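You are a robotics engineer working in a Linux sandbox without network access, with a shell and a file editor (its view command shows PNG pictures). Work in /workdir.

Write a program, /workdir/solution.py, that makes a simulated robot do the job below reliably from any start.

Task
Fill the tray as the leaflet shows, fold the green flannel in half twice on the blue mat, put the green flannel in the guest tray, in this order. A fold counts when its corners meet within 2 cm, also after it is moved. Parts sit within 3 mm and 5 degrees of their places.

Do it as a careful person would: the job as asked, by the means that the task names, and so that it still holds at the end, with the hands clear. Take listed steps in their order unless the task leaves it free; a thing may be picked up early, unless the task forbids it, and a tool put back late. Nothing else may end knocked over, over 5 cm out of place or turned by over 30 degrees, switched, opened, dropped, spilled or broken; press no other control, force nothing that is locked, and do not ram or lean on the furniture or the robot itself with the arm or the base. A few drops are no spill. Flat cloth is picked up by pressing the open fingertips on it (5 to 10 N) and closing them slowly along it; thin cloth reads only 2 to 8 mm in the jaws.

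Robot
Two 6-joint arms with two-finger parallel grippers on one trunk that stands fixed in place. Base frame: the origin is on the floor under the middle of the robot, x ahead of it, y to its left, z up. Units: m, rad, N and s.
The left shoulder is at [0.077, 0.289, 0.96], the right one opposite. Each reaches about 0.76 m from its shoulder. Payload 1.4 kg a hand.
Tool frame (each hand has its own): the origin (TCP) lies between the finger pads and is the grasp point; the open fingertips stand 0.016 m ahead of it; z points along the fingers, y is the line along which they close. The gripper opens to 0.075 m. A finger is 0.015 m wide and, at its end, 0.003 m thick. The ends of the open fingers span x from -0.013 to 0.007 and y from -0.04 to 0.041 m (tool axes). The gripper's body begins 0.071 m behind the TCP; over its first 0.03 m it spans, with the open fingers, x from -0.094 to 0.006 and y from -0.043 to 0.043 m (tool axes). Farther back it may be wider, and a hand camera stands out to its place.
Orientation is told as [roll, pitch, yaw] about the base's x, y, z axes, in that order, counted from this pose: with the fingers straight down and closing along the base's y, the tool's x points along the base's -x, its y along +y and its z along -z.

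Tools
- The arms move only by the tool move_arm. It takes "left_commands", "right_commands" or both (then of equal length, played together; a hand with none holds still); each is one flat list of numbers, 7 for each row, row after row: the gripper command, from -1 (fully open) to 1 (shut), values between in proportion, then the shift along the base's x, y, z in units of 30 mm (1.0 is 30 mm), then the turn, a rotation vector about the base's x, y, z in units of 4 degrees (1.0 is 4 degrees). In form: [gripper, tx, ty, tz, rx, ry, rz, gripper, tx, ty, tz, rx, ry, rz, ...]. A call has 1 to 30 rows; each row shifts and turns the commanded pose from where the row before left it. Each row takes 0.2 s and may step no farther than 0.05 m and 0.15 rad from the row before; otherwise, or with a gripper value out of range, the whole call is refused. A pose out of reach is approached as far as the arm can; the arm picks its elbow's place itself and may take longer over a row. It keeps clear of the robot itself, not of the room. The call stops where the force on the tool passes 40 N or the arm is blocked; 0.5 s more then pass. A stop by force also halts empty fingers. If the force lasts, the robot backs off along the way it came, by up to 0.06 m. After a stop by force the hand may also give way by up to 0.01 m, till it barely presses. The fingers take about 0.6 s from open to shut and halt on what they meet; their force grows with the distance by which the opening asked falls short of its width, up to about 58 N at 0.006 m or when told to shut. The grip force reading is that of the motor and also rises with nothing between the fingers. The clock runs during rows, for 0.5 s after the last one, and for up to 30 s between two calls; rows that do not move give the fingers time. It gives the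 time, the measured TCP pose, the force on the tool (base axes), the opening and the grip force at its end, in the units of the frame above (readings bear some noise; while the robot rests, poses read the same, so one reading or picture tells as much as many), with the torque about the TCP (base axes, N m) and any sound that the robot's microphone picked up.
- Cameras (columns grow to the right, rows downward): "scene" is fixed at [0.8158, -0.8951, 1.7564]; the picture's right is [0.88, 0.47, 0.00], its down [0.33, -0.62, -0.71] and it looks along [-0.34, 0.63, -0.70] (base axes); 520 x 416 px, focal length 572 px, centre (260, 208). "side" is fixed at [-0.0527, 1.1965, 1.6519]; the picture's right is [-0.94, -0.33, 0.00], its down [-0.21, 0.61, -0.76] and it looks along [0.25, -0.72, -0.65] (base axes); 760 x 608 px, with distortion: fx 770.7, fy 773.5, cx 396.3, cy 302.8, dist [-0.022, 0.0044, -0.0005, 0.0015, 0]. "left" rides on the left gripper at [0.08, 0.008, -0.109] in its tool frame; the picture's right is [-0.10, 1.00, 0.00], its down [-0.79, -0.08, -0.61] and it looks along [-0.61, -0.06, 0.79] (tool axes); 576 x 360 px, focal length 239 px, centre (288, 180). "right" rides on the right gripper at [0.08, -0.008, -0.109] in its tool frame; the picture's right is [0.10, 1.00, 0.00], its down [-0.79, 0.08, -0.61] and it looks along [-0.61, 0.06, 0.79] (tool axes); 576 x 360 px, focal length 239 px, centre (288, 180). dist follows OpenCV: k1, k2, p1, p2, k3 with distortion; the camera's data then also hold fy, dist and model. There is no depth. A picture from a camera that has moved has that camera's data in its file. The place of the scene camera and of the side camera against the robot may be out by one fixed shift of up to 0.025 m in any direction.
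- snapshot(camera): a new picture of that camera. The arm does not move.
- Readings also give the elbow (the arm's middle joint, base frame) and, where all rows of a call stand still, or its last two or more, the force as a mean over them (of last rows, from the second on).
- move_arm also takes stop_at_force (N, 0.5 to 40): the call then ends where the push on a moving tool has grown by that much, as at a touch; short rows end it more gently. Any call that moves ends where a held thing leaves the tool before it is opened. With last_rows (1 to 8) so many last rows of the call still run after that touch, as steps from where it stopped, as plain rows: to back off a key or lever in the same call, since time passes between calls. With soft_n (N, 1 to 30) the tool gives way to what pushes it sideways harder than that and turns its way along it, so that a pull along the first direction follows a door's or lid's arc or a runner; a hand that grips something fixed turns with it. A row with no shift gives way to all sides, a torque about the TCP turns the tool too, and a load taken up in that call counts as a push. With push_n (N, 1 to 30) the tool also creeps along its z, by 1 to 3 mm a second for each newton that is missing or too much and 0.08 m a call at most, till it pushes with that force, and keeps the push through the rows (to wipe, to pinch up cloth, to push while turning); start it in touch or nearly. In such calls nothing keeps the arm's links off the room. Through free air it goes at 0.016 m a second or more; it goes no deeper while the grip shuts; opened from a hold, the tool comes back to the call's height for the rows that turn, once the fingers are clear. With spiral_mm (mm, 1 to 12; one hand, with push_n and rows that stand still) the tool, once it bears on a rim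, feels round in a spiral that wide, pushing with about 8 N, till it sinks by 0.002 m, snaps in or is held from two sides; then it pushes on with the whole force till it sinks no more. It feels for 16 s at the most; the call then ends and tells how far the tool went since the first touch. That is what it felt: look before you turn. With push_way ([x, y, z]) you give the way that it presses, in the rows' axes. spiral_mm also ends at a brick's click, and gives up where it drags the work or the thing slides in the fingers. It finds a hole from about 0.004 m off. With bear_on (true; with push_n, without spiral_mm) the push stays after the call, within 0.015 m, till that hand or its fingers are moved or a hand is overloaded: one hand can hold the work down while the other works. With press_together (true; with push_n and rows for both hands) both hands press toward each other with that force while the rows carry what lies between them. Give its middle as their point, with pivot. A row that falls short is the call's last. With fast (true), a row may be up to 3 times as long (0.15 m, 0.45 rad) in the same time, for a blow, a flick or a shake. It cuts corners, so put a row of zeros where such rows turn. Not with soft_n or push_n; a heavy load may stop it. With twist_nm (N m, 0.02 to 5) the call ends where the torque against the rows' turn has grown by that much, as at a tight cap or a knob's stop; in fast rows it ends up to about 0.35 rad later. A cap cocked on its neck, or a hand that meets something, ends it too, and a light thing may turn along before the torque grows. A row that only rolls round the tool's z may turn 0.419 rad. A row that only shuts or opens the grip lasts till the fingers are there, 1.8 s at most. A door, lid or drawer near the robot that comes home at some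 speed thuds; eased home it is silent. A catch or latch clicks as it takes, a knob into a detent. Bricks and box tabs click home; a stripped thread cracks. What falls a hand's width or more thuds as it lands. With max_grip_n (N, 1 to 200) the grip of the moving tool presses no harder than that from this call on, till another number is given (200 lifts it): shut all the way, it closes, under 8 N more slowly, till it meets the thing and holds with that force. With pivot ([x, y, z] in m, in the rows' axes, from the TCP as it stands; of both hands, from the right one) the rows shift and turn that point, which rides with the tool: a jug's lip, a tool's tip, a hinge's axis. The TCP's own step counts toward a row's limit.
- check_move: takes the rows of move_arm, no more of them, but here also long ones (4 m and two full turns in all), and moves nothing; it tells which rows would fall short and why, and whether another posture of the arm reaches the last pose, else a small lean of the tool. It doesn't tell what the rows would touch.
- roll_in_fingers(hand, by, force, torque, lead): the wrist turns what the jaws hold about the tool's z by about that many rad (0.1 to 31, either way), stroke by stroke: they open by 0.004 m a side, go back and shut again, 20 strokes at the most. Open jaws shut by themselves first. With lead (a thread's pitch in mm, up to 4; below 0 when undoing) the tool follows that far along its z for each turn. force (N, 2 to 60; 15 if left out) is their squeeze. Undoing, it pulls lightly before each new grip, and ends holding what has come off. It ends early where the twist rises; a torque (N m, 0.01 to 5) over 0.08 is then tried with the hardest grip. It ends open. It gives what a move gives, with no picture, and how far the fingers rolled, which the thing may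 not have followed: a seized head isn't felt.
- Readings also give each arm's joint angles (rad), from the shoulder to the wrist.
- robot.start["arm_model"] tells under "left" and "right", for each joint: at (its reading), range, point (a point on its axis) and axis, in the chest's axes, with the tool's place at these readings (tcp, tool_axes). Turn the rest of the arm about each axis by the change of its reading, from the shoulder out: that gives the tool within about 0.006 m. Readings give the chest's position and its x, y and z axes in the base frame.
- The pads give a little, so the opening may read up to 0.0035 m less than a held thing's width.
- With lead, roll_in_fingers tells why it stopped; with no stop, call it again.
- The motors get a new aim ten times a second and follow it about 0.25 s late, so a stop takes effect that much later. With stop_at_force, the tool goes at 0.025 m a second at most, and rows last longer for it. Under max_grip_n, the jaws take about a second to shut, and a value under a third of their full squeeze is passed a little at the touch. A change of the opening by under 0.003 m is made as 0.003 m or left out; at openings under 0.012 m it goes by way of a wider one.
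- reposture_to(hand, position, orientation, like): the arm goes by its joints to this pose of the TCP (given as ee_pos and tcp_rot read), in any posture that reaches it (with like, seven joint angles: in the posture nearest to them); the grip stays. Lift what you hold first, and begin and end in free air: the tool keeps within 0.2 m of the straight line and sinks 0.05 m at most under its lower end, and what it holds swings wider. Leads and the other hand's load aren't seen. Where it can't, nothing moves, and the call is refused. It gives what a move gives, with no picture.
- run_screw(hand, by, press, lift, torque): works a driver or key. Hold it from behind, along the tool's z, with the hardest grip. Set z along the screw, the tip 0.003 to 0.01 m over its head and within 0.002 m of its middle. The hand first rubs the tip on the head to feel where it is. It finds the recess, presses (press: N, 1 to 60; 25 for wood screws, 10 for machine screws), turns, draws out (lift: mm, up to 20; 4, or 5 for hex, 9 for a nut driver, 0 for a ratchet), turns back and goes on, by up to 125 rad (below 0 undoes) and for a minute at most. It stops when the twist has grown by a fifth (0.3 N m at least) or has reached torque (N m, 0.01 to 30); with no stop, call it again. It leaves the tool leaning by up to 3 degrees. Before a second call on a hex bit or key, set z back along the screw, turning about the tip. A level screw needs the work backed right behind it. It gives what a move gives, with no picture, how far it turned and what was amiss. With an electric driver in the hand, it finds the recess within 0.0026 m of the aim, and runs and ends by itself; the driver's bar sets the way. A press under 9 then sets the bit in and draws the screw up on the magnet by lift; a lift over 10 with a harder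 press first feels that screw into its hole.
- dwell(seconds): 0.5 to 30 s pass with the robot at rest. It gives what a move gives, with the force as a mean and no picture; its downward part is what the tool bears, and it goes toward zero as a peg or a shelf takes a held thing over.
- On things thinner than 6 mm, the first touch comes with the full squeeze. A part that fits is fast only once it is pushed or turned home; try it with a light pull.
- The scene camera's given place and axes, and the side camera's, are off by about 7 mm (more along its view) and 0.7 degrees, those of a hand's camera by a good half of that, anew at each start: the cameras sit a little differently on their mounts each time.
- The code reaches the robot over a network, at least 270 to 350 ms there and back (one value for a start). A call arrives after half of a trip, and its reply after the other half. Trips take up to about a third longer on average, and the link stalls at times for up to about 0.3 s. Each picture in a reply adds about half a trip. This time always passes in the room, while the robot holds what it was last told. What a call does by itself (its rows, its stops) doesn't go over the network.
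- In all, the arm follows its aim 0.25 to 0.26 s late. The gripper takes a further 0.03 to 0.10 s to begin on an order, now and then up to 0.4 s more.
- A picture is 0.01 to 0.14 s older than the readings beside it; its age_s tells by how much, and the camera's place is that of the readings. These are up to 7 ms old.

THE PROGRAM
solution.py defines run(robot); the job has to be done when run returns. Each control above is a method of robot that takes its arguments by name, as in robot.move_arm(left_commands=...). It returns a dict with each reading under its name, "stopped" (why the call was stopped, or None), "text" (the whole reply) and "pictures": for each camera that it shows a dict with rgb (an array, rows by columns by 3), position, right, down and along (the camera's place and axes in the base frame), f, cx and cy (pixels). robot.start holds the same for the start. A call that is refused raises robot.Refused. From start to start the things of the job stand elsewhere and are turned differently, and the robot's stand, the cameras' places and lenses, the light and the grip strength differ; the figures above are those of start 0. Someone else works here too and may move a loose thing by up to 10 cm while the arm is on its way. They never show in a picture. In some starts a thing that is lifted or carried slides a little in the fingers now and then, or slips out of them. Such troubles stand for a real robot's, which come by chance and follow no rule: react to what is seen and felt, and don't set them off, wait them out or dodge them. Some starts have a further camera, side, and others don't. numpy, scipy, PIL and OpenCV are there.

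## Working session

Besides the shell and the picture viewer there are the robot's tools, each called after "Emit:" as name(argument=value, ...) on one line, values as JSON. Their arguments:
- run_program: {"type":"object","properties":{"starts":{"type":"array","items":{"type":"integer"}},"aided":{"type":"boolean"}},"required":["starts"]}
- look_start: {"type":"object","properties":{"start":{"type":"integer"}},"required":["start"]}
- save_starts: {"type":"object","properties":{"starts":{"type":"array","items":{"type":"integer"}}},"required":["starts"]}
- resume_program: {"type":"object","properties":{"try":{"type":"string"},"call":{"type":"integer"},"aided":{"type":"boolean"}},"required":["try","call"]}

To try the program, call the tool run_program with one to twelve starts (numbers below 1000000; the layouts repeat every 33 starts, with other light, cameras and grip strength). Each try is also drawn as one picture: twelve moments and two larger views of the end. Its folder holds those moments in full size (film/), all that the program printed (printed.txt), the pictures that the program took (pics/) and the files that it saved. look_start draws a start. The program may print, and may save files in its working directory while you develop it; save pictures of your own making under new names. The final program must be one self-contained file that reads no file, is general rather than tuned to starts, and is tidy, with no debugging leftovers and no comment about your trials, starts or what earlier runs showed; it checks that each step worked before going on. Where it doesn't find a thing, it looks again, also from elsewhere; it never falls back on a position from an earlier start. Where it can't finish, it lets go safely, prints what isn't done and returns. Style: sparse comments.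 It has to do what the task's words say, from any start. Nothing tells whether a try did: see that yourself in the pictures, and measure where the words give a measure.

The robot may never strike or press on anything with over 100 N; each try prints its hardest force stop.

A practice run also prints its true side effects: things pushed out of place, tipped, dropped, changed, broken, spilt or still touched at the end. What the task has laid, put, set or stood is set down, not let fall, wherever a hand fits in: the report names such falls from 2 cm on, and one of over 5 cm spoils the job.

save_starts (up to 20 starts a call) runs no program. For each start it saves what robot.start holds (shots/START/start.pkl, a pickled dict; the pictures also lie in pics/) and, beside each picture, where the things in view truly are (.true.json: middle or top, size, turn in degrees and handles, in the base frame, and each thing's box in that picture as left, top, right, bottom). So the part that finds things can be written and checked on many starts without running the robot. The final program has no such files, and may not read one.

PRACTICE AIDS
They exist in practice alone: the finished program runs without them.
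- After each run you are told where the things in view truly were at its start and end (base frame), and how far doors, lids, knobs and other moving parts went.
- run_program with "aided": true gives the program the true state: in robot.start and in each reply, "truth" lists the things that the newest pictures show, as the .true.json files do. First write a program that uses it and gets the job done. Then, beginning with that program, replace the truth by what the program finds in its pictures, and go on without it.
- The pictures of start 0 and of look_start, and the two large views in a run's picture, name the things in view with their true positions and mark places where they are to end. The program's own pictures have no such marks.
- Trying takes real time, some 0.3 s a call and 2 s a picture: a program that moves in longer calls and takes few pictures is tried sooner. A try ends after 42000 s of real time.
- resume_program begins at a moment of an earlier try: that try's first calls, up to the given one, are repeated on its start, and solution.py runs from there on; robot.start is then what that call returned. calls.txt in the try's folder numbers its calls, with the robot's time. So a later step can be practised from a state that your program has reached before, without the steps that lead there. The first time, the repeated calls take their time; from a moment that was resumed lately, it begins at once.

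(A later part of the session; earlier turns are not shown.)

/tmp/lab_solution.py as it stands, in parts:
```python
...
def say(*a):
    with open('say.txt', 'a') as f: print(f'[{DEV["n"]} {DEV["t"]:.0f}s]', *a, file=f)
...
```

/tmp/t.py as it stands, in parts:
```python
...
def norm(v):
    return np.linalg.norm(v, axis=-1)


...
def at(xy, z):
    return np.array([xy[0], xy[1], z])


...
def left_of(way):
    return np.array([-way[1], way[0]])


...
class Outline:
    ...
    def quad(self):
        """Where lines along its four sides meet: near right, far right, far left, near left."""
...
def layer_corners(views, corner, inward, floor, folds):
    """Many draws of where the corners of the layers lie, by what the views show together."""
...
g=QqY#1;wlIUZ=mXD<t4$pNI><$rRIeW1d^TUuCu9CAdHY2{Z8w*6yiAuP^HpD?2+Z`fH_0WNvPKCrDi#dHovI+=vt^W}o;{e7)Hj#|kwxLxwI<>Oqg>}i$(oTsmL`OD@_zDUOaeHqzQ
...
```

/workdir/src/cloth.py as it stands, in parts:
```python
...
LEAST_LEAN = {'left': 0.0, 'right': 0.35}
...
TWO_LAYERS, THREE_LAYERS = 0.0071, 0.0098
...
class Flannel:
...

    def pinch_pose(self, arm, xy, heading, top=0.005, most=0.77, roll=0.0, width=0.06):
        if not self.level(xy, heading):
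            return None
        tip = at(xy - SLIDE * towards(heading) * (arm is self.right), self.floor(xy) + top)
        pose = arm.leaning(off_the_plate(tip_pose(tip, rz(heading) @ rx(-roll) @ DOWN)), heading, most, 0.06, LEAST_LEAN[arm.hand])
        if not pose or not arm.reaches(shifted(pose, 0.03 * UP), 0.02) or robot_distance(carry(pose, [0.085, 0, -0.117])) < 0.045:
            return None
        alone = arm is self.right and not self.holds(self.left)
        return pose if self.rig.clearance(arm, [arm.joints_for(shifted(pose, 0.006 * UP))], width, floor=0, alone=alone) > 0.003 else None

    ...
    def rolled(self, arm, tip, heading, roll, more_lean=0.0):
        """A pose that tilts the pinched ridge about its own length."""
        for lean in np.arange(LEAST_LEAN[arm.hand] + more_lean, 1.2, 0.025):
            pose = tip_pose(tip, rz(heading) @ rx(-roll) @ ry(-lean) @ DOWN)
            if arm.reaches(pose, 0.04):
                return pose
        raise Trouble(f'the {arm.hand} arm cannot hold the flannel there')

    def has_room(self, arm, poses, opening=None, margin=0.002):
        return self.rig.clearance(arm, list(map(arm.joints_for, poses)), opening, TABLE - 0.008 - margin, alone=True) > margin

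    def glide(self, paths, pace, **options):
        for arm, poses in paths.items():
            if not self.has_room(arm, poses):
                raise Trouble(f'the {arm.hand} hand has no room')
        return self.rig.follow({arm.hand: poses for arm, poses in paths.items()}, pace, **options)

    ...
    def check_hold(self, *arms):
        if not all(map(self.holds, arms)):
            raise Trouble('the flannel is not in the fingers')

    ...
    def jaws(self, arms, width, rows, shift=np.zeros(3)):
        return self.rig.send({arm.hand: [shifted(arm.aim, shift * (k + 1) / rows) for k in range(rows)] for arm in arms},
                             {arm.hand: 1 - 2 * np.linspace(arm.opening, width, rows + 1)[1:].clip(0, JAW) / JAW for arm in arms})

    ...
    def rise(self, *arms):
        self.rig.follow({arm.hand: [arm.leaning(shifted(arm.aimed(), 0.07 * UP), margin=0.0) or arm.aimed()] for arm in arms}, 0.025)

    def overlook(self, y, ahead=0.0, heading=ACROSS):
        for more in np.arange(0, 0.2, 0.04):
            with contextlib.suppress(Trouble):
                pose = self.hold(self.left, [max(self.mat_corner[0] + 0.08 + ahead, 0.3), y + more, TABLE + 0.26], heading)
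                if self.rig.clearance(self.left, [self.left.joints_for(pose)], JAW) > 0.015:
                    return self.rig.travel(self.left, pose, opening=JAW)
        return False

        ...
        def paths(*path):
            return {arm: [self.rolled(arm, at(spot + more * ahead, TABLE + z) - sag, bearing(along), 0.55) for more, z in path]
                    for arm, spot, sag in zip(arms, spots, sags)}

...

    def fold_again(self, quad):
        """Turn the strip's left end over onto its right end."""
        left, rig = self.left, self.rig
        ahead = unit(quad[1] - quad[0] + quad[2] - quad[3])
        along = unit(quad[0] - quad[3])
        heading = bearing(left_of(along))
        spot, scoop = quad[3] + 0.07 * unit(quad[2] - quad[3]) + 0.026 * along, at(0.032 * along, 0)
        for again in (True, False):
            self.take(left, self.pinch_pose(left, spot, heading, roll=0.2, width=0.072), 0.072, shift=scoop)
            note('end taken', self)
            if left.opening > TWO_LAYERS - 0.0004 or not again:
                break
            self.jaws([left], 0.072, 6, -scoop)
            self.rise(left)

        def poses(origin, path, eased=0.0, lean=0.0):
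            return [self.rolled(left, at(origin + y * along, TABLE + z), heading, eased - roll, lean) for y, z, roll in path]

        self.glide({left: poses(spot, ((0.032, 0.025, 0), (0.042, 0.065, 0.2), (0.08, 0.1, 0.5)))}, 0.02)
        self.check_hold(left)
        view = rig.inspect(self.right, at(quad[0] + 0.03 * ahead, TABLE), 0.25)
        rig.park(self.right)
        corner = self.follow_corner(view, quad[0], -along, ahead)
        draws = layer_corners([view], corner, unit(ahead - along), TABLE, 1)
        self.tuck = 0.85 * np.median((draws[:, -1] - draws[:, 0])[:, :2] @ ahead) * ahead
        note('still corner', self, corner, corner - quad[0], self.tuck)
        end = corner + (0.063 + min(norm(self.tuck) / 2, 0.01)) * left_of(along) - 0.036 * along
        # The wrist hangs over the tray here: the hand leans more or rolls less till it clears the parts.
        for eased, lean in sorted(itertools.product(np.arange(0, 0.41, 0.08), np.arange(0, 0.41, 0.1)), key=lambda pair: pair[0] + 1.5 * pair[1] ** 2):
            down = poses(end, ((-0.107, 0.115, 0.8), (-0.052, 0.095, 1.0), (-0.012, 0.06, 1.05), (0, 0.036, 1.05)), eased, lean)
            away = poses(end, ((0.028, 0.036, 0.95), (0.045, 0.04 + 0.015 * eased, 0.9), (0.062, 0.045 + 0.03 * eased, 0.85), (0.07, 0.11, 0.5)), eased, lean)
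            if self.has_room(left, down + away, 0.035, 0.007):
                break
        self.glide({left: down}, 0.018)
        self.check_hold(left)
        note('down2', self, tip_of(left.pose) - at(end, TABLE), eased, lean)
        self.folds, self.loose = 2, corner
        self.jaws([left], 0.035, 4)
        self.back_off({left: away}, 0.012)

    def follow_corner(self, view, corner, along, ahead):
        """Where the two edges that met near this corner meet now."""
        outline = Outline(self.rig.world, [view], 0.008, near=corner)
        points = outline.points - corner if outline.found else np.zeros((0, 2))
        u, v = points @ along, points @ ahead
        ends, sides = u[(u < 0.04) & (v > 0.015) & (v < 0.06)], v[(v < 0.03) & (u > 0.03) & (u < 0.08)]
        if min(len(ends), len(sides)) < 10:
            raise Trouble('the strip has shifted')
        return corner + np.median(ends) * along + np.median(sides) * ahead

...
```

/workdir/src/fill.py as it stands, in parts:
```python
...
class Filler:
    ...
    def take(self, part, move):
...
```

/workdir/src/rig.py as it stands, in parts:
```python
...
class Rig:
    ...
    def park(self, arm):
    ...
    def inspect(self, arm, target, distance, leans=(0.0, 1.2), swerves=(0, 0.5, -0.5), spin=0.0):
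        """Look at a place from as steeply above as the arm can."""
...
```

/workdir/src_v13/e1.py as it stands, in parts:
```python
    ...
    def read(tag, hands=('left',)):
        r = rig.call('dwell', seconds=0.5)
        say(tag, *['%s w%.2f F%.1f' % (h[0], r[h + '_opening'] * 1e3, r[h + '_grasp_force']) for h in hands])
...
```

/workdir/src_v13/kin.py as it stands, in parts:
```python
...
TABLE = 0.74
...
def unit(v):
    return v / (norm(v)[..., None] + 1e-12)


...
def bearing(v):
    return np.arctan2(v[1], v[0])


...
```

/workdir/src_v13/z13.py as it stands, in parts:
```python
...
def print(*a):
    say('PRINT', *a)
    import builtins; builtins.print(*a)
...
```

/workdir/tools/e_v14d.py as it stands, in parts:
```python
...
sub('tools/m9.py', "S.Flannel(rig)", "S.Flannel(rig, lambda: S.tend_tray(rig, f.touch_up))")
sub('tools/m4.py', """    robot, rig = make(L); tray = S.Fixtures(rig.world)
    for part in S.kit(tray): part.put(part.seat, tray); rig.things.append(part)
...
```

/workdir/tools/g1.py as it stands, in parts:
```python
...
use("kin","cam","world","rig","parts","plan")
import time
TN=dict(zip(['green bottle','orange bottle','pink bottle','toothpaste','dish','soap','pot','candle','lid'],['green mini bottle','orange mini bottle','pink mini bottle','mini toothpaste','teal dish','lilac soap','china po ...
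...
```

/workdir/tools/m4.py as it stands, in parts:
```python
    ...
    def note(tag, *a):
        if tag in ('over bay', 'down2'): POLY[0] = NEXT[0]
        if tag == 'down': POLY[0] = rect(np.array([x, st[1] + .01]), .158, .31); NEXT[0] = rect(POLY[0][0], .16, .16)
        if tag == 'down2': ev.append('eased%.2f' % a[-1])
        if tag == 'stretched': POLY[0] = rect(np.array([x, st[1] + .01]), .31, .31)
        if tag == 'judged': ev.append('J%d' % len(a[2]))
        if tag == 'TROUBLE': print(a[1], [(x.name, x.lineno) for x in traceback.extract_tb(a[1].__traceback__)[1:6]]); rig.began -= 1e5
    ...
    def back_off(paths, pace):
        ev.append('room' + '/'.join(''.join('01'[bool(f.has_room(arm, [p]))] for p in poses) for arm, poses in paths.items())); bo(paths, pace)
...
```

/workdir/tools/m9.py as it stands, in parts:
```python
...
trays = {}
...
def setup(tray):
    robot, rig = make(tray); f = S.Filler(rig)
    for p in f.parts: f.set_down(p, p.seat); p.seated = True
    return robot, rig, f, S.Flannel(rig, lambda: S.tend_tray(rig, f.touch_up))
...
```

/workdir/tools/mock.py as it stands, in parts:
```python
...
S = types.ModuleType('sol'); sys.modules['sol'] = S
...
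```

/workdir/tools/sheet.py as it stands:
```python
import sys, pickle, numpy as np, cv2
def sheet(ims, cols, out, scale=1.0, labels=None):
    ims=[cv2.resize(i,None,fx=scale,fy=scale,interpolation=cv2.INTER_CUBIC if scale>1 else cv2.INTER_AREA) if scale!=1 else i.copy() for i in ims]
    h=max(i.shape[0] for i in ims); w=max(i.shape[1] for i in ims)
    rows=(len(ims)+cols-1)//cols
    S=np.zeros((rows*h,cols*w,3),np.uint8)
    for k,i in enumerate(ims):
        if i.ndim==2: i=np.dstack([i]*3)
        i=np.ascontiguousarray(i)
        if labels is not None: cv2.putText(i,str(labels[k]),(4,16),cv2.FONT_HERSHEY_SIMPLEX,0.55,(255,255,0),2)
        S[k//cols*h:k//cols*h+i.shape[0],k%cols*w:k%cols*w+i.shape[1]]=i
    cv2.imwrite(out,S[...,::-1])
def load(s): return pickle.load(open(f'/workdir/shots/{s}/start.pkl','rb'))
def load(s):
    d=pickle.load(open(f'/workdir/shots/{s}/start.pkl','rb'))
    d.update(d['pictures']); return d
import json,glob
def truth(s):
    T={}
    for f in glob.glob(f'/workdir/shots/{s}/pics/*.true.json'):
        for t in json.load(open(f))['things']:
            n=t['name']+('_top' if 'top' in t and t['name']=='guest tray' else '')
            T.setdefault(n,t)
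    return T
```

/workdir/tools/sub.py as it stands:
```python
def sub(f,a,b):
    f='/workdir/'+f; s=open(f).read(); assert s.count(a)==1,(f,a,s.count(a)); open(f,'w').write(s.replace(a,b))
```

```bash
cd /workdir/tools && cat env.py | head -20; sed -e 's/^import time/import time; WRIST_MOTOR = WRIST_MOTOR[:1] * 0/' g1.py > g1b.py; (timeout 570 python g1.py $(seq 0 32) > /tmp/a1.txt 2>&1 & timeout 570 python g1b.py $(seq 0 32) > /tmp/a2.txt 2>&1; wait); wc -l /tmp/a1.txt /tmp/a2.txt; diff <(sed -E 's/ [0-9]+s / /' /tmp/a1.txt) <(sed -E 's/ [0-9]+s / /' /tmp/a2.txt) | cut -c1-260 | head -40
```

```text
import sys; sys.path[:0]=['/workdir/tools']
from sheet import *
def use(*names):
    g=sys._getframe(1).f_globals
    for n in names: exec(compile(open(f'/workdir/src/{n}.py').read(),f'/workdir/src/{n}.py','exec'),g)
np.set_printoptions(precision=4,suppress=True,linewidth=170)
def ortho(v,x0,x1,y0,y1,z,res,img=None):
    xs=np.arange(x1,x0,-res); ys=np.arange(y1,y0,-res)
    P=np.stack(np.broadcast_arrays(xs[:,None],ys[None],z),-1)
    uv=v.project(P).astype(np.float32)
    return cv2.remap(v.rgb if img is None else img,uv,None,cv2.INTER_CUBIC)
  33 /tmp/a1.txt
  33 /tmp/a2.txt
  66 total
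```

```bash
cd /workdir/tools && cat m10.py; timeout 300 python m10.py 2>&1 | cut -c1-250 | head -60
```

```text
from m9 import *
robot, rig, f, F = setup((.405, 0))
for h, q in (('left', np.array([.5, 1.1, 1.2, 1.4, 2.3, .9])), ('right', np.array([.5, 1.1, 1.2, .4, 1.3, -.9]))):
    tool, pts, axes = S.chain(h, q); w = S.compose(tool, (-S.TCP_FROM_WRIST, S.rz(S.SIDE[h] * q[5]))); print(S.carry(w, [-.1, 0, 0]) - pts[4] - .1 * S.SIDE[h] * axes[4])
for tray in sorted(trays):
    out = []
    for dx, dy in ((0, 0), (.02, -.02), (.045, -.01)):
        robot, rig, f, F = setup(tray)
        c = np.array([max(F.mat_corner[0] + .035, .316) + dx, F.station[1] + dy])
        F.follow_corner = lambda view, corner, *a: corner
        S.layer_corners = lambda *a: np.zeros((5, 4, 3)); last = []; rolled = F.rolled
        F.rolled = lambda *a: (last.append(a), rolled(*a))[1]
        F.overlook(F.station[1] + .11)
        try: F.fold_again(c + np.array([[0, 0], [.16, 0], [.16, .32], [0, .32]]))
        except S.Trouble as e: out.append(str(e)); continue
        room = min(rig.clearance(F.left, [S.ik('left', p['left'])], o['left'], 0, alone=True) for p, o in robot.trace[-45:])
        out.append('e%.2f l%.1f room %2.0f' % (last[-1][3] + .5, last[-1][4], room * 1e3))
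    print(tray, *out, sep=' | ')
[ 0. -0.  0.]
[0. 0. 0.]
(0.355, 0.05) | e0.00 l0.2 room  7 | e0.08 l0.3 room  8 | e0.40 l0.0 room 10
(0.355, 0.1) | e0.08 l0.3 room  8 | e0.40 l0.4 room  7 | e0.40 l0.4 room  1
(0.405, -0.1) | e0.00 l0.0 room 10 | e0.08 l0.0 room 12 | e0.08 l0.0 room 11
(0.405, -0.05) | e0.00 l0.2 room 12 | e0.08 l0.0 room 12 | e0.08 l0.0 room 12
(0.405, 0.0) | e0.00 l0.2 room 12 | e0.08 l0.1 room 11 | e0.00 l0.3 room  8
(0.405, 0.1) | e0.08 l0.1 room  9 | e0.40 l0.0 room  8 | e0.16 l0.2 room  7
(0.455, -0.1) | e0.00 l0.0 room 10 | e0.00 l0.0 room 16 | e0.00 l0.0 room 17
(0.455, -0.05) | e0.00 l0.0 room 18 | e0.00 l0.0 room 10 | e0.00 l0.0 room 13
(0.455, 0.0) | e0.00 l0.0 room 12 | e0.00 l0.0 room 10 | e0.00 l0.2 room 13
(0.455, 0.05) | e0.00 l0.0 room 11 | e0.08 l0.0 room 14 | e0.00 l0.2 room  9
(0.455, 0.1) | e0.08 l0.0 room 10 | e0.40 l0.0 room  8 | e0.16 l0.0 room  7
(0.505, -0.1) | e0.00 l0.0 room 16 | e0.00 l0.0 room 21 | e0.00 l0.0 room 23
(0.505, -0.05) | e0.00 l0.0 room 18 | e0.00 l0.0 room 10 | e0.00 l0.0 room 13
(0.505, 0.05) | e0.08 l0.0 room 14 | e0.16 l0.0 room  5 | e0.08 l0.0 room  9
```

```bash
cd /workdir/tools && cat > m11.py <<'EOF'
from m9 import *
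for tray in sorted(trays):
    out = []
    for dx, dy in ((0, 0), (.02, -.02), (.045, -.01)):
        robot, rig, f, F = setup(tray)
        c = np.array([max(F.mat_corner[0] + .035, .316) + dx, F.station[1] + dy])
        F.follow_corner = lambda view, corner, *a: corner
        S.layer_corners = lambda *a: np.zeros((5, 4, 3)); G = []; glide = F.glide; take = F.take
        F.glide = lambda paths, *a, **k: (G.append(paths[F.left]), glide(paths, *a, **k))[1]
        F.take = lambda arm, pose, *a, **k: (G.append([pose]), take(arm, pose, *a, **k))[1]
        F.overlook(F.station[1] + .11)
        try: F.fold_again(c + np.array([[0, 0], [.16, 0], [.16, .32], [0, .32]]))
        except S.Trouble as e: out.append(str(e)); continue
        out.append('/'.join(' '.join('%.2f' % np.arcsin(p[1][0, 2]) for p in g[::3]) for g in G[:3]))
    print(tray, c, *out, sep=' | ')
EOF
timeout 300 python m11.py 2>&1 | cut -c1-250 | head -60; grep -h "still corner" ../runs/05[12]*/say.txt | head -30 | cut -c1-150
```

```text
(0.355, 0.05) | [0.361 0.237] | 0.00/0.00/0.00 | 0.00/0.00/0.00 | 0.00/0.00/0.00
(0.355, 0.1) | [0.361 0.247] | 0.00/0.00/0.00 | 0.00/0.00/0.00 | 0.00/0.00/0.00
(0.405, -0.1) | [0.361 0.14 ] | 0.00/0.00/0.00 | 0.00/0.00/0.00 | 0.00/0.00/0.00
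(0.405, -0.05) | [0.361 0.14 ] | 0.00/0.00/0.00 | 0.00/0.00/0.00 | 0.00/0.00/0.00
(0.405, 0.0) | [0.361 0.183] | 0.00/0.00/0.00 | 0.00/0.00/0.00 | 0.00/0.00/0.00
(0.405, 0.1) | [0.361 0.247] | 0.00/0.00/0.00 | 0.00/0.00/0.00 | 0.00/0.00/0.00
(0.455, -0.1) | [0.361 0.14 ] | 0.00/0.00/0.00 | 0.00/0.00/0.00 | 0.00/0.00/0.00
(0.455, -0.05) | [0.361 0.14 ] | 0.00/0.00/0.00 | 0.00/0.00/0.00 | 0.00/0.00/0.00
(0.455, 0.0) | [0.361 0.187] | 0.00/0.00/0.00 | 0.00/0.00/0.00 | 0.00/0.00/0.00
(0.455, 0.05) | [0.361 0.225] | 0.00/0.00/0.00 | 0.00/0.00/0.00 | 0.00/0.00/0.00
(0.455, 0.1) | [0.361 0.247] | 0.00/0.00/0.00 | 0.00/0.00/0.00 | 0.00/0.00/0.00
(0.505, -0.1) | [0.4  0.14] | 0.00/0.00/0.00 | 0.00/0.00/0.00 | 0.00/0.00/0.00
(0.505, -0.05) | [0.4  0.14] | 0.00/0.00/0.00 | 0.00/0.00/0.00 | 0.00/0.00/0.00
(0.505, 0.05) | [0.4   0.205] | 0.00/0.00/0.00 | 0.00/0.00/0.00 | 0.00/0.00/0.00
[517 1066s] still corner (334,209) (1,2) (17,0) | T ((358,218,9),(337,213,6),(332,429,95),(331,425,116)) open 0.35 | l 2 (-66,12,0) w7.2
[608 1184s] still corner (351,155) (4,13) (5,0) | T ((357,388,115),(352,160,3),(355,160,15),(351,378,115)) open 0.36 | l 0 (-55,24,19) w6.8
[709 1397s] still corner (362,173) (-1,12) (21,3) | T ((398,179,17),(330,379,118),(345,417,113),(362,177,3)) open 0.35 | l 2 (-55,26,15) w7.4
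[868 1815s] still corner (337,192) (1,7) (13,1) | T ((360,199,13),(343,202,11),(344,429,106),(335,415,121)) open 0.36 | l 2 (-57,22,12) w7.7
[632 1281s] still corner (325,214) (0,7) (0,0) | T ((338,439,116),(329,220,3),(330,218,10),(330,435,121)) open 0.35 | l 0 (-56,15,22) w7.1
[637 1309s] still corner (325,234) (-0,8) (-1,-0) | T ((324,236,9),(319,434,116),(330,461,110),(324,238,3)) open 0.35 | l 2 (-59,16,18) w8.4
[1145 2610s] still corner (367,218) (-3,11) (10,1) | T ((379,218,10),(338,438,120),(365,445,118),(366,224,3)) open 0.32 | l 2 (-46,18,27) w6.8
[633 1173s] still corner (328,161) (-3,-0) (3,0) | T ((357,396,122),(332,167,3),(334,165,15),(335,395,125)) open 0.36 | l 0 (-41,26,25) w7.0
[712 1442s] still corner (363,220) (2,5) (8,1) | T ((363,470,111),(365,226,4),(381,218,9),(342,456,104)) open 0.34 | l 0 (-56,33,17) w7.6
[871 1877s] still corner (333,249) (1,9) (4,0) | T ((338,254,10),(338,462,126),(342,487,110),(333,254,4)) open 0.37 | l 2 (-64,25,15) w10.6
[1065 2408s] still corner (357,233) (-2,13) (3,0) | T ((359,469,115),(358,238,5),(359,238,17),(391,375,101)) open 0.35 | l 0 (-56,25,21) w7.1
[593 1220s] still corner (360,153) (-2,4) (-1,-0) | T ((352,162,9),(363,159,3),(360,393,120),(339,389,115)) open 0.35 | l 2 (-46,22,23) w9.0
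[875 1977s] still corner (326,174) (-1,2) (-2,-0) | T ((330,182,8),(332,399,98),(334,400,88),(333,180,3)) open 0.36 | l 2 (-59,18,-6) w7.0
[1121 2598s] still corner (311,173) (-0,6) (-3,0) | T ((314,179,3),(310,177,8),(347,319,98),(352,413,103)) open 0.35 | l 3 (-39,38,10) w6.4
[626 1249s] still corner (361,143) (3,5) (-2,-0) | T ((349,373,114),(362,150,9),(357,153,12),(343,365,114)) open 0.35 | l 0 (-59,18,18) w7.3
[889 1984s] still corner (324,163) (4,8) (-0,0) | T ((325,166,3),(349,406,111),(377,311,84),(324,162,11)) open 0.36 | l 2 (-24,-56,-12) w6.7
[1092 2541s] still corner (309,167) (-0,7) (-3,0) | T ((311,171,3),(344,407,101),(323,346,117),(306,169,9)) open 0.36 | l 1 (-49,37,8) w7.0
[670 1384s] still corner (380,146) (1,13) (3,0) | T ((350,348,116),(359,374,106),(379,150,3),(382,145,7)) open 0.36 | l 1 (-62,16,10) w8.3
[811 1781s] still corner (395,137) (-0,16) (0,0) | T ((387,366,126),(394,143,11),(400,141,15),(378,350,119)) open 0.35 | l 0 (-53,18,30) w8.0
[1196 2799s] still corner (367,154) (-0,4) (3,0) | T ((364,358,100),(370,363,112),(371,157,10),(368,159,4)) open 0.36 | l 1 (-55,-3,15) w7.0
[1545 3710s] still corner (355,154) (4,12) (5,0) | T ((357,160,7),(365,157,10),(363,357,111),(369,387,88)) open 0.36 | l 3 (-61,29,-4) w7.0
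[593 1178s] still corner (358,233) (-0,25) (15,3) | T ((362,469,116),(355,240,3),(370,232,20),(412,382,83)) open 0.36 | l 0 (-47,26,21) w6.7
[527 1097s] still corner (316,211) (-1,9) (3,-0) | T ((332,444,114),(318,217,3),(320,212,9),(357,355,94)) open 0.35 | l 0 (-59,25,22) w6.7
[585 1111s] still corner (364,167) (-5,-1) (1,0) | T ((390,398,111),(364,173,6),(368,175,12),(359,393,119)) open 0.36 | l 0 (-35,21,16) w10.1
[786 1630s] still corner (338,176) (3,9) (-1,0) | T ((364,343,106),(370,408,103),(340,179,3),(338,177,9)) open 0.36 | l 1 (-55,34,11) w7.0
[640 1282s] still corner (329,165) (2,4) (9,0) | T ((341,392,99),(340,381,111),(345,169,8),(332,173,6)) open 0.36 | l 0 (-56,18,2) w7.0
[973 2171s] still corner (325,155) (-1,0) (1,-0) | T ((332,165,3),(333,164,9),(337,353,120),(359,398,104)) open 0.35 | l 3 (-39,31,6) w7.4
[811 1698s] still corner (363,229) (1,2) (8,-1) | T ((367,235,3),(408,475,99),(368,417,99),(378,233,8)) open 0.35 | l 1 (-42,41,3) w7.0
[1128 2525s] still corner (411,194) (-2,6) (19,2) | T ((443,199,8),(418,201,3),(402,422,118),(388,404,117)) open 0.32 | l 2 (-52,13,19) w9.0
[1598 3819s] still corner (369,202) (-0,-0) (7,0) | T ((373,207,3),(382,213,9),(375,420,121),(403,456,98)) open 0.36 | l 3 (-31,46,-3) w8.4
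```

```bash
cd /workdir/tools && cat > m11.py <<'EOF'
from m9 import *
for tray in sorted(trays):
    out = []
    robot, rig, f, F = setup(tray); left = F.left; along = np.array([0, -1.])
    for dx, dy in ((0.01, 0), (.03, 0), (.05, 0)):
        c = np.array([max(F.mat_corner[0] + .035, .316) + dx, F.station[1] + dy])
        def poses(origin, path, eased=0.0, lean=0.0):
            return [F.rolled(left, S.at(origin + y * along, S.TABLE + z), 0.0, eased - roll, lean) for y, z, roll in path]
        end = c + 0.063 * S.left_of(along) - 0.036 * along; o = ''
        for lean in (0, .1, .2, .3, .4):
            for eased in np.arange(0, .61, .04):
                down = poses(end, ((-0.107, 0.115, 0.8), (-0.052, 0.095, 1.0), (-0.012, 0.06, 1.05), (0, 0.036, 1.05)), eased, lean)
                away = poses(end, ((0.028, 0.036, 0.95), (0.045, 0.04 + 0.015 * eased, 0.9), (0.062, 0.045 + 0.03 * eased, 0.85), (0.07, 0.11, 0.5)), eased, lean)
                if F.has_room(left, down + away, 0.035, 0.007): break
            o += ' %2.0f' % (eased * 100)
        out.append('x%.3f' % c[0] + o)
    print('%-15s %d' % (tray, len(trays[tray])), '%.3f' % c[1], *out, sep=' | ')
EOF
timeout 300 python m11.py 2>&1 | cut -c1-250 | head -60; grep -h "down2" ../runs/05[12]*/say.txt | head -5 | cut -c1-200; diff ../src_v13/cloth.py ../src/cloth.py | sed -n 1,60p | cut -c1-200
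```

```text
(0.355, 0.05)   2 | 0.247 | x0.326 28 24 12  0  0 | x0.346 32 28 28 20  0 | x0.366 32 28 28 28 24
(0.355, 0.1)    1 | 0.257 | x0.326 60 44 16  8  8 | x0.346 60 56 52 48  8 | x0.366 60 60 52 52 44
(0.405, -0.1)   1 | 0.150 | x0.326  0  0  0  0  0 | x0.346  8  8  4  0  0 | x0.366  4  4  4  4  0
(0.405, -0.05)  2 | 0.150 | x0.326 12  8  4  0  0 | x0.346  8  8  8  0  0 | x0.366  8  8  8  4  0
(0.405, 0.0)    4 | 0.193 | x0.326 12  8  4  0  0 | x0.346 28  8  4  0  0 | x0.366 32 24  4  0  0
(0.405, 0.1)    1 | 0.257 | x0.326 12  8  4  4  8 | x0.346 24 12  8  8  8 | x0.366 36 20  8  8  8
(0.455, -0.1)   3 | 0.150 | x0.326  0  0  0  0  0 | x0.346  0  0  0  0  0 | x0.366  0  0  0  0  0
(0.455, -0.05)  4 | 0.150 | x0.326  0  0  0  0  0 | x0.346  0  0  0  0  0 | x0.366  0  0  0  0  0
(0.455, 0.0)    4 | 0.197 | x0.326  0  0  0  0  0 | x0.346  8  0  0  0  0 | x0.366  8  4  0  0  0
(0.455, 0.05)   4 | 0.235 | x0.326  0  0  0  0  0 | x0.346  8  0  0  0  0 | x0.366  8  4  0  0  0
(0.455, 0.1)    1 | 0.257 | x0.326  4  4  4  4  8 | x0.346  8  4  4  4  8 | x0.366 12  4  4  4  8
(0.505, -0.1)   2 | 0.150 | x0.365  0  0  0  0  0 | x0.385  0  0  0  0  0 | x0.405  0  0  0  0  0
(0.505, -0.05)  3 | 0.150 | x0.365  0  0  0  0  0 | x0.385  0  0  0  0  0 | x0.405  0  0  0  0  0
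(0.505, 0.05)   1 | 0.215 | x0.365  4  4  4  4  4 | x0.385  4  4  4  4  4 | x0.405  4  4  4  4  4
[519 1070s] down2 (-1,-0,35) 0 | T ((356,216,9),(337,213,6),(339,258,46),(334,231,51)) open 0.24 | l 0 (-47,-29,-26) w6.8
[610 1188s] down2 (2,-2,35) 0 | T ((360,198,61),(352,160,3),(357,160,15),(352,180,55)) open 0.24 | l 0 (-57,6,26) w6.8
[711 1401s] down2 (3,3,35) 320 | T ((400,178,16),(365,189,42),(382,244,64),(362,177,3)) open 0.25 | l 0 (-31,-44,-19) w7.4
[870 1818s] down2 (5,3,36) 0 | T ((361,196,8),(342,200,7),(351,241,56),(346,219,60)) open 0.26 | l 2 (-59,7,20) w7.4
[634 1285s] down2 (-1,1,35) 0 | T ((328,255,54),(329,220,3),(330,217,9),(320,241,56)) open 0.25 | l 0 (-59,4,19) w6.7
31,32c31,32
<     def __init__(self, rig):
<         self.rig = rig
---
>     def __init__(self, rig, check_tray):
>         self.rig, self.check_tray = rig, check_tray
40a41
>         self.stowed = False
87c88
<     def rolled(self, arm, tip, heading, roll):
---
>     def rolled(self, arm, tip, heading, roll, more_lean=0.0):
89c90
<         for lean in np.arange(LEAST_LEAN[arm.hand], 1.2, 0.025):
---
>         for lean in np.arange(LEAST_LEAN[arm.hand] + more_lean, 1.2, 0.025):
462,463c463,464
<         def poses(origin, path, eased=0.0):
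<             return [self.rolled(left, at(origin + y * along, TABLE + z), heading, eased - roll) for y, z, roll in path]
---
>         def poses(origin, path, eased=0.0, lean=0.0):
>             return [self.rolled(left, at(origin + y * along, TABLE + z), heading, eased - roll, lean) for y, z, roll in path]
474,476c475,478
<         for eased in np.arange(0, 0.41, 0.08):
<             down = poses(end, ((-0.107, 0.115, 0.8), (-0.052, 0.095, 1.0), (-0.012, 0.06, 1.05), (0, 0.036, 1.05)), eased)
<             away = poses(end, ((0.028, 0.036, 0.95), (0.045, 0.04 + 0.015 * eased, 0.9), (0.062, 0.045 + 0.03 * eased, 0.85), (0.07, 0.11, 0.5)), eased)
---
>         # The wrist hangs over the tray here: the hand leans more or rolls less till it clears the parts.
>         for eased, lean in sorted(itertools.product(np.arange(0, 0.41, 0.08), np.arange(0, 0.41, 0.1)), key=lambda pair: pair[0] + 1.5 * pair[1] ** 2):
>             down = poses(end, ((-0.107, 0.115, 0.8), (-0.052, 0.095, 1.0), (-0.012, 0.06, 1.05), (0, 0.036, 1.05)), eased, lean)
>             away = poses(end, ((0.028, 0.036, 0.95), (0.045, 0.04 + 0.015 * eased, 0.9), (0.062, 0.045 + 0.03 * eased, 0.85), (0.07, 0.11, 0.5)), eased, lean)
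481c483
<         note('down2', self, tip_of(left.pose) - at(end, TABLE), eased)
---
>         note('down2', self, tip_of(left.pose) - at(end, TABLE), eased, lean)
611c613,614
<         gaps = norm(spots[:, :, None] - spots[:, None]).max((1, 2))
---
>         # A third corner that seems to lie as low as the second is rolled under, and farther off than it looks.
>         gaps = norm(spots[:, :, None] - spots[:, None]).max((1, 2)) + MEET * (third[2] < floor + 0.01)
640,642c643
<             with contextlib.suppress(Trouble):
<                 self.rig.find_tray()
<             self.rig.park(self.right)
---
>             self.check_tray()
652c653
<         while self.rig.time_left > 0 and troubles < 25:
---
>         while not self.stowed and self.rig.time_left > 0 and troubles < 25:
658,660c659
<                 if self.stow(quad):
<                     return True
<                 troubles = 0
---
>                 self.stowed, troubles = self.stow(quad), 0
667d665
<         return False
```

```bash
cd /workdir/tools && cat > w19.py <<'EOF'
import re, glob, numpy as np
rows = []
for f in sorted(glob.glob('/workdir/runs/04[5-9]*/say.txt') + glob.glob('/workdir/runs/05*/say.txt')):
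    e = None
    for l in open(f):
        m = re.search(r'\] down2 \([^)]*\) (\d+)', l)
        if m: e = int(m.group(1))
        elif '] judged' in l and e is not None:
            m = re.search(r'\| T \(((?:\([^)]*\),?){4})\)', l)
            if m:
                C = np.array(eval(m.group(1)), float); rows.append((e, np.linalg.norm(C[:, None, :2] - C[:, :2], axis=-1).max(), f.split('/')[-2]))
            e = None
for e in sorted({r[0] for r in rows}):
    g = np.sort([r[1] for r in rows if r[0] == e]); print(e, len(g), 'median %.0f' % np.median(g), g.round().astype(int).tolist()[:90])
EOF
python w19.py
```

```text
(no output)
```

```bash
cd /workdir/tools && grep -h "judged" ../runs/052*/say.txt | head -3 | cut -c1-300; grep -c down2 ../runs/0*/say.txt | grep -v ":0" | sed -E 's/.*runs.([0-9]+)_.*:/\1 /' | awk '{a[$1]+=$2} END {for (k in a) printf "%s:%d ", k, a[k]}'
```

```text
022:1 041:3 051:22 024:10 052:28 045:2 046:11 047:14 048:14 039:9 049:20 
```

```bash
cd /workdir/tools && grep -h -A3 "down2" ../runs/052*/say.txt | head -4 | cut -c1-300;  grep -h -A3 "down2" ../runs/048*/say.txt | head -4 | cut -c1-300
```

```text
[529 1101s] down2 (0,1,33) 0 | T ((323,245,63),(318,217,3),(321,211,7),(325,215,30)) open 0.25 | l 3 (-57,-31,-3) w6.5
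[546 1147s] peek F2 539 541 543 545 ids 1 2 0 3
[546 1147s] state F2 ((313,211),(466,208),(477,366),(319,373)) [1 2 0 3] | T ((314,226,41),(318,218,3),(321,211,8),(325,216,31)) open 0.25
[546 1147s] STATE F2 plain d7.4 z3.4 s153 P0.98 est 15 ((3,-6),(-3,8),(6,-3)) true 17 ((3,-7),(-4,8),(7,-2)) z(3,8,41,31) quad ((-117,-107),(36,-110),(47,48),(-111,56)) v 4 tray (0,0)-90.0
[572 1221s] down2 (-2,2,35) 0 | T ((357,227,30),(352,194,3),(368,188,8),(324,221,22)) open 0.26 | l 0 (-52,-13,-5) w5.4
[578 1235s] STATE F2 ((17,-6),(-12,37),(-33,30)) z(3,8,26,13) max 62 quad ((-105,-127),(70,-117),(53,52),(-92,49)) tray (0,0)-90.0
[588 1264s] peek F2 581 583 585 587 ids 1 2 0 3
[588 1264s] state F2 ((324,191),(498,200),(482,369),(336,367)) [1 2 0 3] | T ((340,232,26),(352,195,3),(369,189,8),(319,225,13)) open 0.27
```

```bash
cd /workdir/tools && sed -i "s/'\] judged' in l/'] state F2' in l/" w19.py && python w19.py
```

```text
0 61 median 23 [8, 9, 9, 11, 12, 13, 14, 14, 14, 15, 16, 16, 16, 16, 17, 17, 17, 17, 18, 18, 19, 19, 19, 20, 20, 20, 20, 21, 22, 22, 23, 24, 24, 24, 25, 25, 25, 25, 26, 26, 27, 27, 28, 29, 32, 32, 34, 34, 35, 35, 36, 36, 39, 41, 44, 46, 48, 49, 62, 64, 91]
80 9 median 26 [13, 13, 17, 20, 26, 26, 35, 39, 48]
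160 8 median 27 [12, 15, 22, 26, 28, 42, 48, 52]
240 3 median 16 [13, 16, 28]
320 2 median 46 [40, 52]
```

```bash
cd /workdir/tools && cat > e_v14e.py <<'EOF'
from sub import sub
s = open('/workdir/src/cloth.py').read()
a = s.index("    def fold_again(self, quad):"); b = s.index("    def follow_corner(")
new = '''    def fold_again(self, quad):
        """Turn the strip's left end over onto its right end."""
        left, rig = self.left, self.rig
        ahead = unit(quad[1] - quad[0] + quad[2] - quad[3])
        along = unit(quad[0] - quad[3])
        heading = bearing(left_of(along))

        def poses(origin, path, lean, eased=0.0):
            return [self.rolled(left, at(origin + y * along, TABLE + z), heading, eased - roll, lean) for y, z, roll in path]

        def landing(corner, least_lean):
            """The wrist hangs over the tray there: the hand rolls less or leans more till it clears the parts."""
            end = corner + 0.063 * left_of(along) - 0.036 * along
            choices = itertools.product(np.arange(least_lean, 0.41, 0.1), np.arange(0, 0.49, 0.04))
            for lean, eased in sorted(choices, key=lambda choice: choice[0] + 4 * choice[1] ** 2):
                down = poses(end, ((-0.107, 0.115, 0.8), (-0.052, 0.095, 1.0), (-0.012, 0.06, 1.05), (0, 0.036, 1.05)), lean, eased)
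                away = poses(end, ((0.028, 0.036, 0.95), (0.045, 0.04 + 0.015 * eased, 0.9), (0.062, 0.045 + 0.03 * eased, 0.85),
                                   (0.07, 0.11, 0.5)), lean, eased)
                if self.has_room(left, down + away, 0.035, 0.007):
                    break
            note('landing', self, lean, eased)
            return lean, down, away

        lean = landing(quad[0], 0.0)[0]
        spot, scoop = quad[3] + 0.07 * unit(quad[2] - quad[3]) + 0.026 * along, at(0.032 * along, 0)
        for again in (True, False):
            self.take(left, self.pinch_pose(left, spot, heading, roll=0.2, width=0.072, more_lean=lean), 0.072, shift=scoop)
            note('end taken', self)
            if left.opening > TWO_LAYERS - 0.0004 or not again:
                break
            self.jaws([left], 0.072, 6, -scoop)
            self.rise(left)
        self.glide({left: poses(spot, ((0.032, 0.025, 0), (0.042, 0.065, 0.2), (0.08, 0.1, 0.5)), lean)}, 0.02)
        self.check_hold(left)
        view = rig.inspect(self.right, at(quad[0] + 0.03 * ahead, TABLE), 0.25)
        rig.park(self.right)
        corner = self.follow_corner(view, quad[0], -along, ahead)
        draws = layer_corners([view], corner, unit(ahead - along), TABLE, 1)
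        self.tuck = 0.85 * np.median((draws[:, -1] - draws[:, 0])[:, :2] @ ahead) * ahead
        note('still corner', self, corner, corner - quad[0], self.tuck)
        _, down, away = landing(corner + min(norm(self.tuck) / 2, 0.01) * left_of(along), lean)
        self.glide({left: down}, 0.018)
        self.check_hold(left)
        note('down2', self, lean)
        self.folds, self.loose = 2, corner
        self.jaws([left], 0.035, 4)
        self.back_off({left: away}, 0.012)

'''
open('/workdir/src/cloth.py', 'w').write(s[:a] + new + s[b:])
sub('src/cloth.py', "most=0.77, roll=0.0, width=0.06):", "most=0.77, roll=0.0, width=0.06, more_lean=0.0):")
sub('src/cloth.py', "heading, most, 0.06, LEAST_LEAN[arm.hand])", "heading, most, 0.06, LEAST_LEAN[arm.hand] + more_lean)")
sub('tools/m4.py', "if tag == 'down2': ev.append('eased%.2f' % a[-1])", "if tag == 'landing': ev.append('l%.1fe%.2f' % a[1:])")
EOF
python e_v14e.py; cd ..; grep -n "def tip_of" -A8 src/kin.py; ./mk.sh setup parts plan fill outline judge cloth main weights z0 q0 z13 dev; cd tools; time (timeout 550 python m4.py 0 1 2 3 > /tmp/a1.txt 2>&1 & timeout 550 python m4.py 4 5 6 7 > /tmp/a2.txt 2>&1; wait); cat /tmp/a1.txt /tmp/a2.txt | tail -30 | cut -c1-250; cd ..; ./fin.sh; cd tools; time python m10.py | cut -c1-200
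```

```text
125:def tip_of(pose):
126-    return pose[0] + TIP * pose[1][:, 2]
127-
128-
129-def tip_pose(tip, R):
130-    return np.asarray(tip, float) - TIP * R[:, 2], R
131-
132-
133-def arm_base(hand):
3542 solution.py
(0.455, 0) [] 722s room111/111 l0.0e0.04 l0.0e0.04 room1111 J4 >m J4 TRAY V5 V5 True >b J4 >b J4 >m room111/111 l0.0e0.04 l0.0e0.04 room1111 J4 TRAY V5 V5 True >b J4
(0.455, 0.1) [] 726s room111/111 l0.0e0.04 l0.0e0.04 room1111 J4 >m J3 TRAY V5 V5 True >b J4 >b J4 >m room111/111 l0.0e0.04 l0.0e0.04 room1111 J4 TRAY V5 V5 True >b J4
(0.505, 0.05) [] 720s room111/111 l0.0e0.00 l0.0e0.00 room1111 J4 >m J3 TRAY V5 V5 True >b J4 >b J4 >m room111/111 l0.0e0.00 l0.0e0.00 room1111 J4 TRAY V5 V5 True >b J4
(0.355, 0.05) [] 716s room111/111 l0.1e0.20 l0.1e0.20 room1111 J4 >m J3 TRAY V5 V5 True >b J4 >b J4 >m room111/111 l0.1e0.20 l0.1e0.20 room1111 J4 TRAY V5 V5 True >b J4
(0.355, -0.1) [] 687s room111/111 l0.1e0.16 l0.2e0.12 room1111 J4 >m J4 TRAY V4 V4 True >b J4 >b J4 >m room111/111 l0.1e0.16 l0.2e0.12 room1111 J4 TRAY V4 V4 True >b J4
(0.505, -0.1) [] 718s room111/111 l0.0e0.00 l0.0e0.00 room1111 J4 >m J4 TRAY V4 V4 True >b J4 >b J4 >m room111/111 l0.0e0.00 l0.0e0.00 room1111 J4 TRAY V4 V4 True >b J4
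(0.405, 0.1) [] 720s room111/111 l0.0e0.12 l0.0e0.12 room1111 J4 >m J3 TRAY V5 V5 True >b J4 >b J4 >m room111/111 l0.0e0.12 l0.0e0.12 room1111 J4 TRAY V5 V5 True >b J4
(0.355, 0.1) [] 717s room111/111 l0.3e0.04 l0.3e0.04 room1111 J4 >m J3 TRAY V5 V5 True >b J3 >b J3 >m room111/111 l0.3e0.04 l0.3e0.04 room1111 J4 TRAY V5 V5 True >b J3
3348 solution.py
[ 0. -0.  0.]
[0. 0. 0.]
(0.355, 0.05) | e0.00 l0.2 room  7 | e0.08 l0.3 room  8 | e0.36 l0.1 room  8
(0.355, 0.1) | e0.12 l0.2 room 11 | e0.44 l0.3 room  8 | e0.44 l0.4 room  5
(0.405, -0.1) | e0.00 l0.0 room 10 | e0.04 l0.0 room 10 | e0.08 l0.0 room 11
(0.405, -0.05) | e0.08 l0.0 room  8 | e0.04 l0.0 room 10 | e0.08 l0.0 room 12
(0.405, 0.0) | e0.12 l0.0 room 14 | e0.16 l0.0 room 11 | e0.12 l0.1 room  5
(0.405, 0.1) | e0.12 l0.0 room  8 | e0.40 l0.0 room  8 | e0.20 l0.1 room  7
(0.455, -0.1) | e0.00 l0.0 room 10 | e0.00 l0.0 room 16 | e0.00 l0.0 room 17
(0.455, -0.05) | e0.00 l0.0 room 18 | e0.00 l0.0 room 10 | e0.00 l0.0 room 13
(0.455, 0.0) | e0.00 l0.0 room 12 | e0.00 l0.0 room 10 | e0.08 l0.0 room 11
(0.455, 0.05) | e0.00 l0.0 room 11 | e0.04 l0.0 room  8 | e0.08 l0.0 room 11
(0.455, 0.1) | e0.04 l0.0 room  9 | e0.40 l0.0 room  8 | e0.16 l0.0 room  7
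(0.505, -0.1) | e0.00 l0.0 room 16 | e0.00 l0.0 room 21 | e0.00 l0.0 room 23
(0.505, -0.05) | e0.00 l0.0 room 18 | e0.00 l0.0 room 10 | e0.00 l0.0 room 13
(0.505, 0.05) | e0.04 l0.0 room 10 | e0.16 l0.0 room  5 | e0.08 l0.0 room  9
real	1m14.981s
user	2m23.461s
sys	0m0.928s

real	0m42.749s
user	0m42.001s
sys	0m0.371s
```

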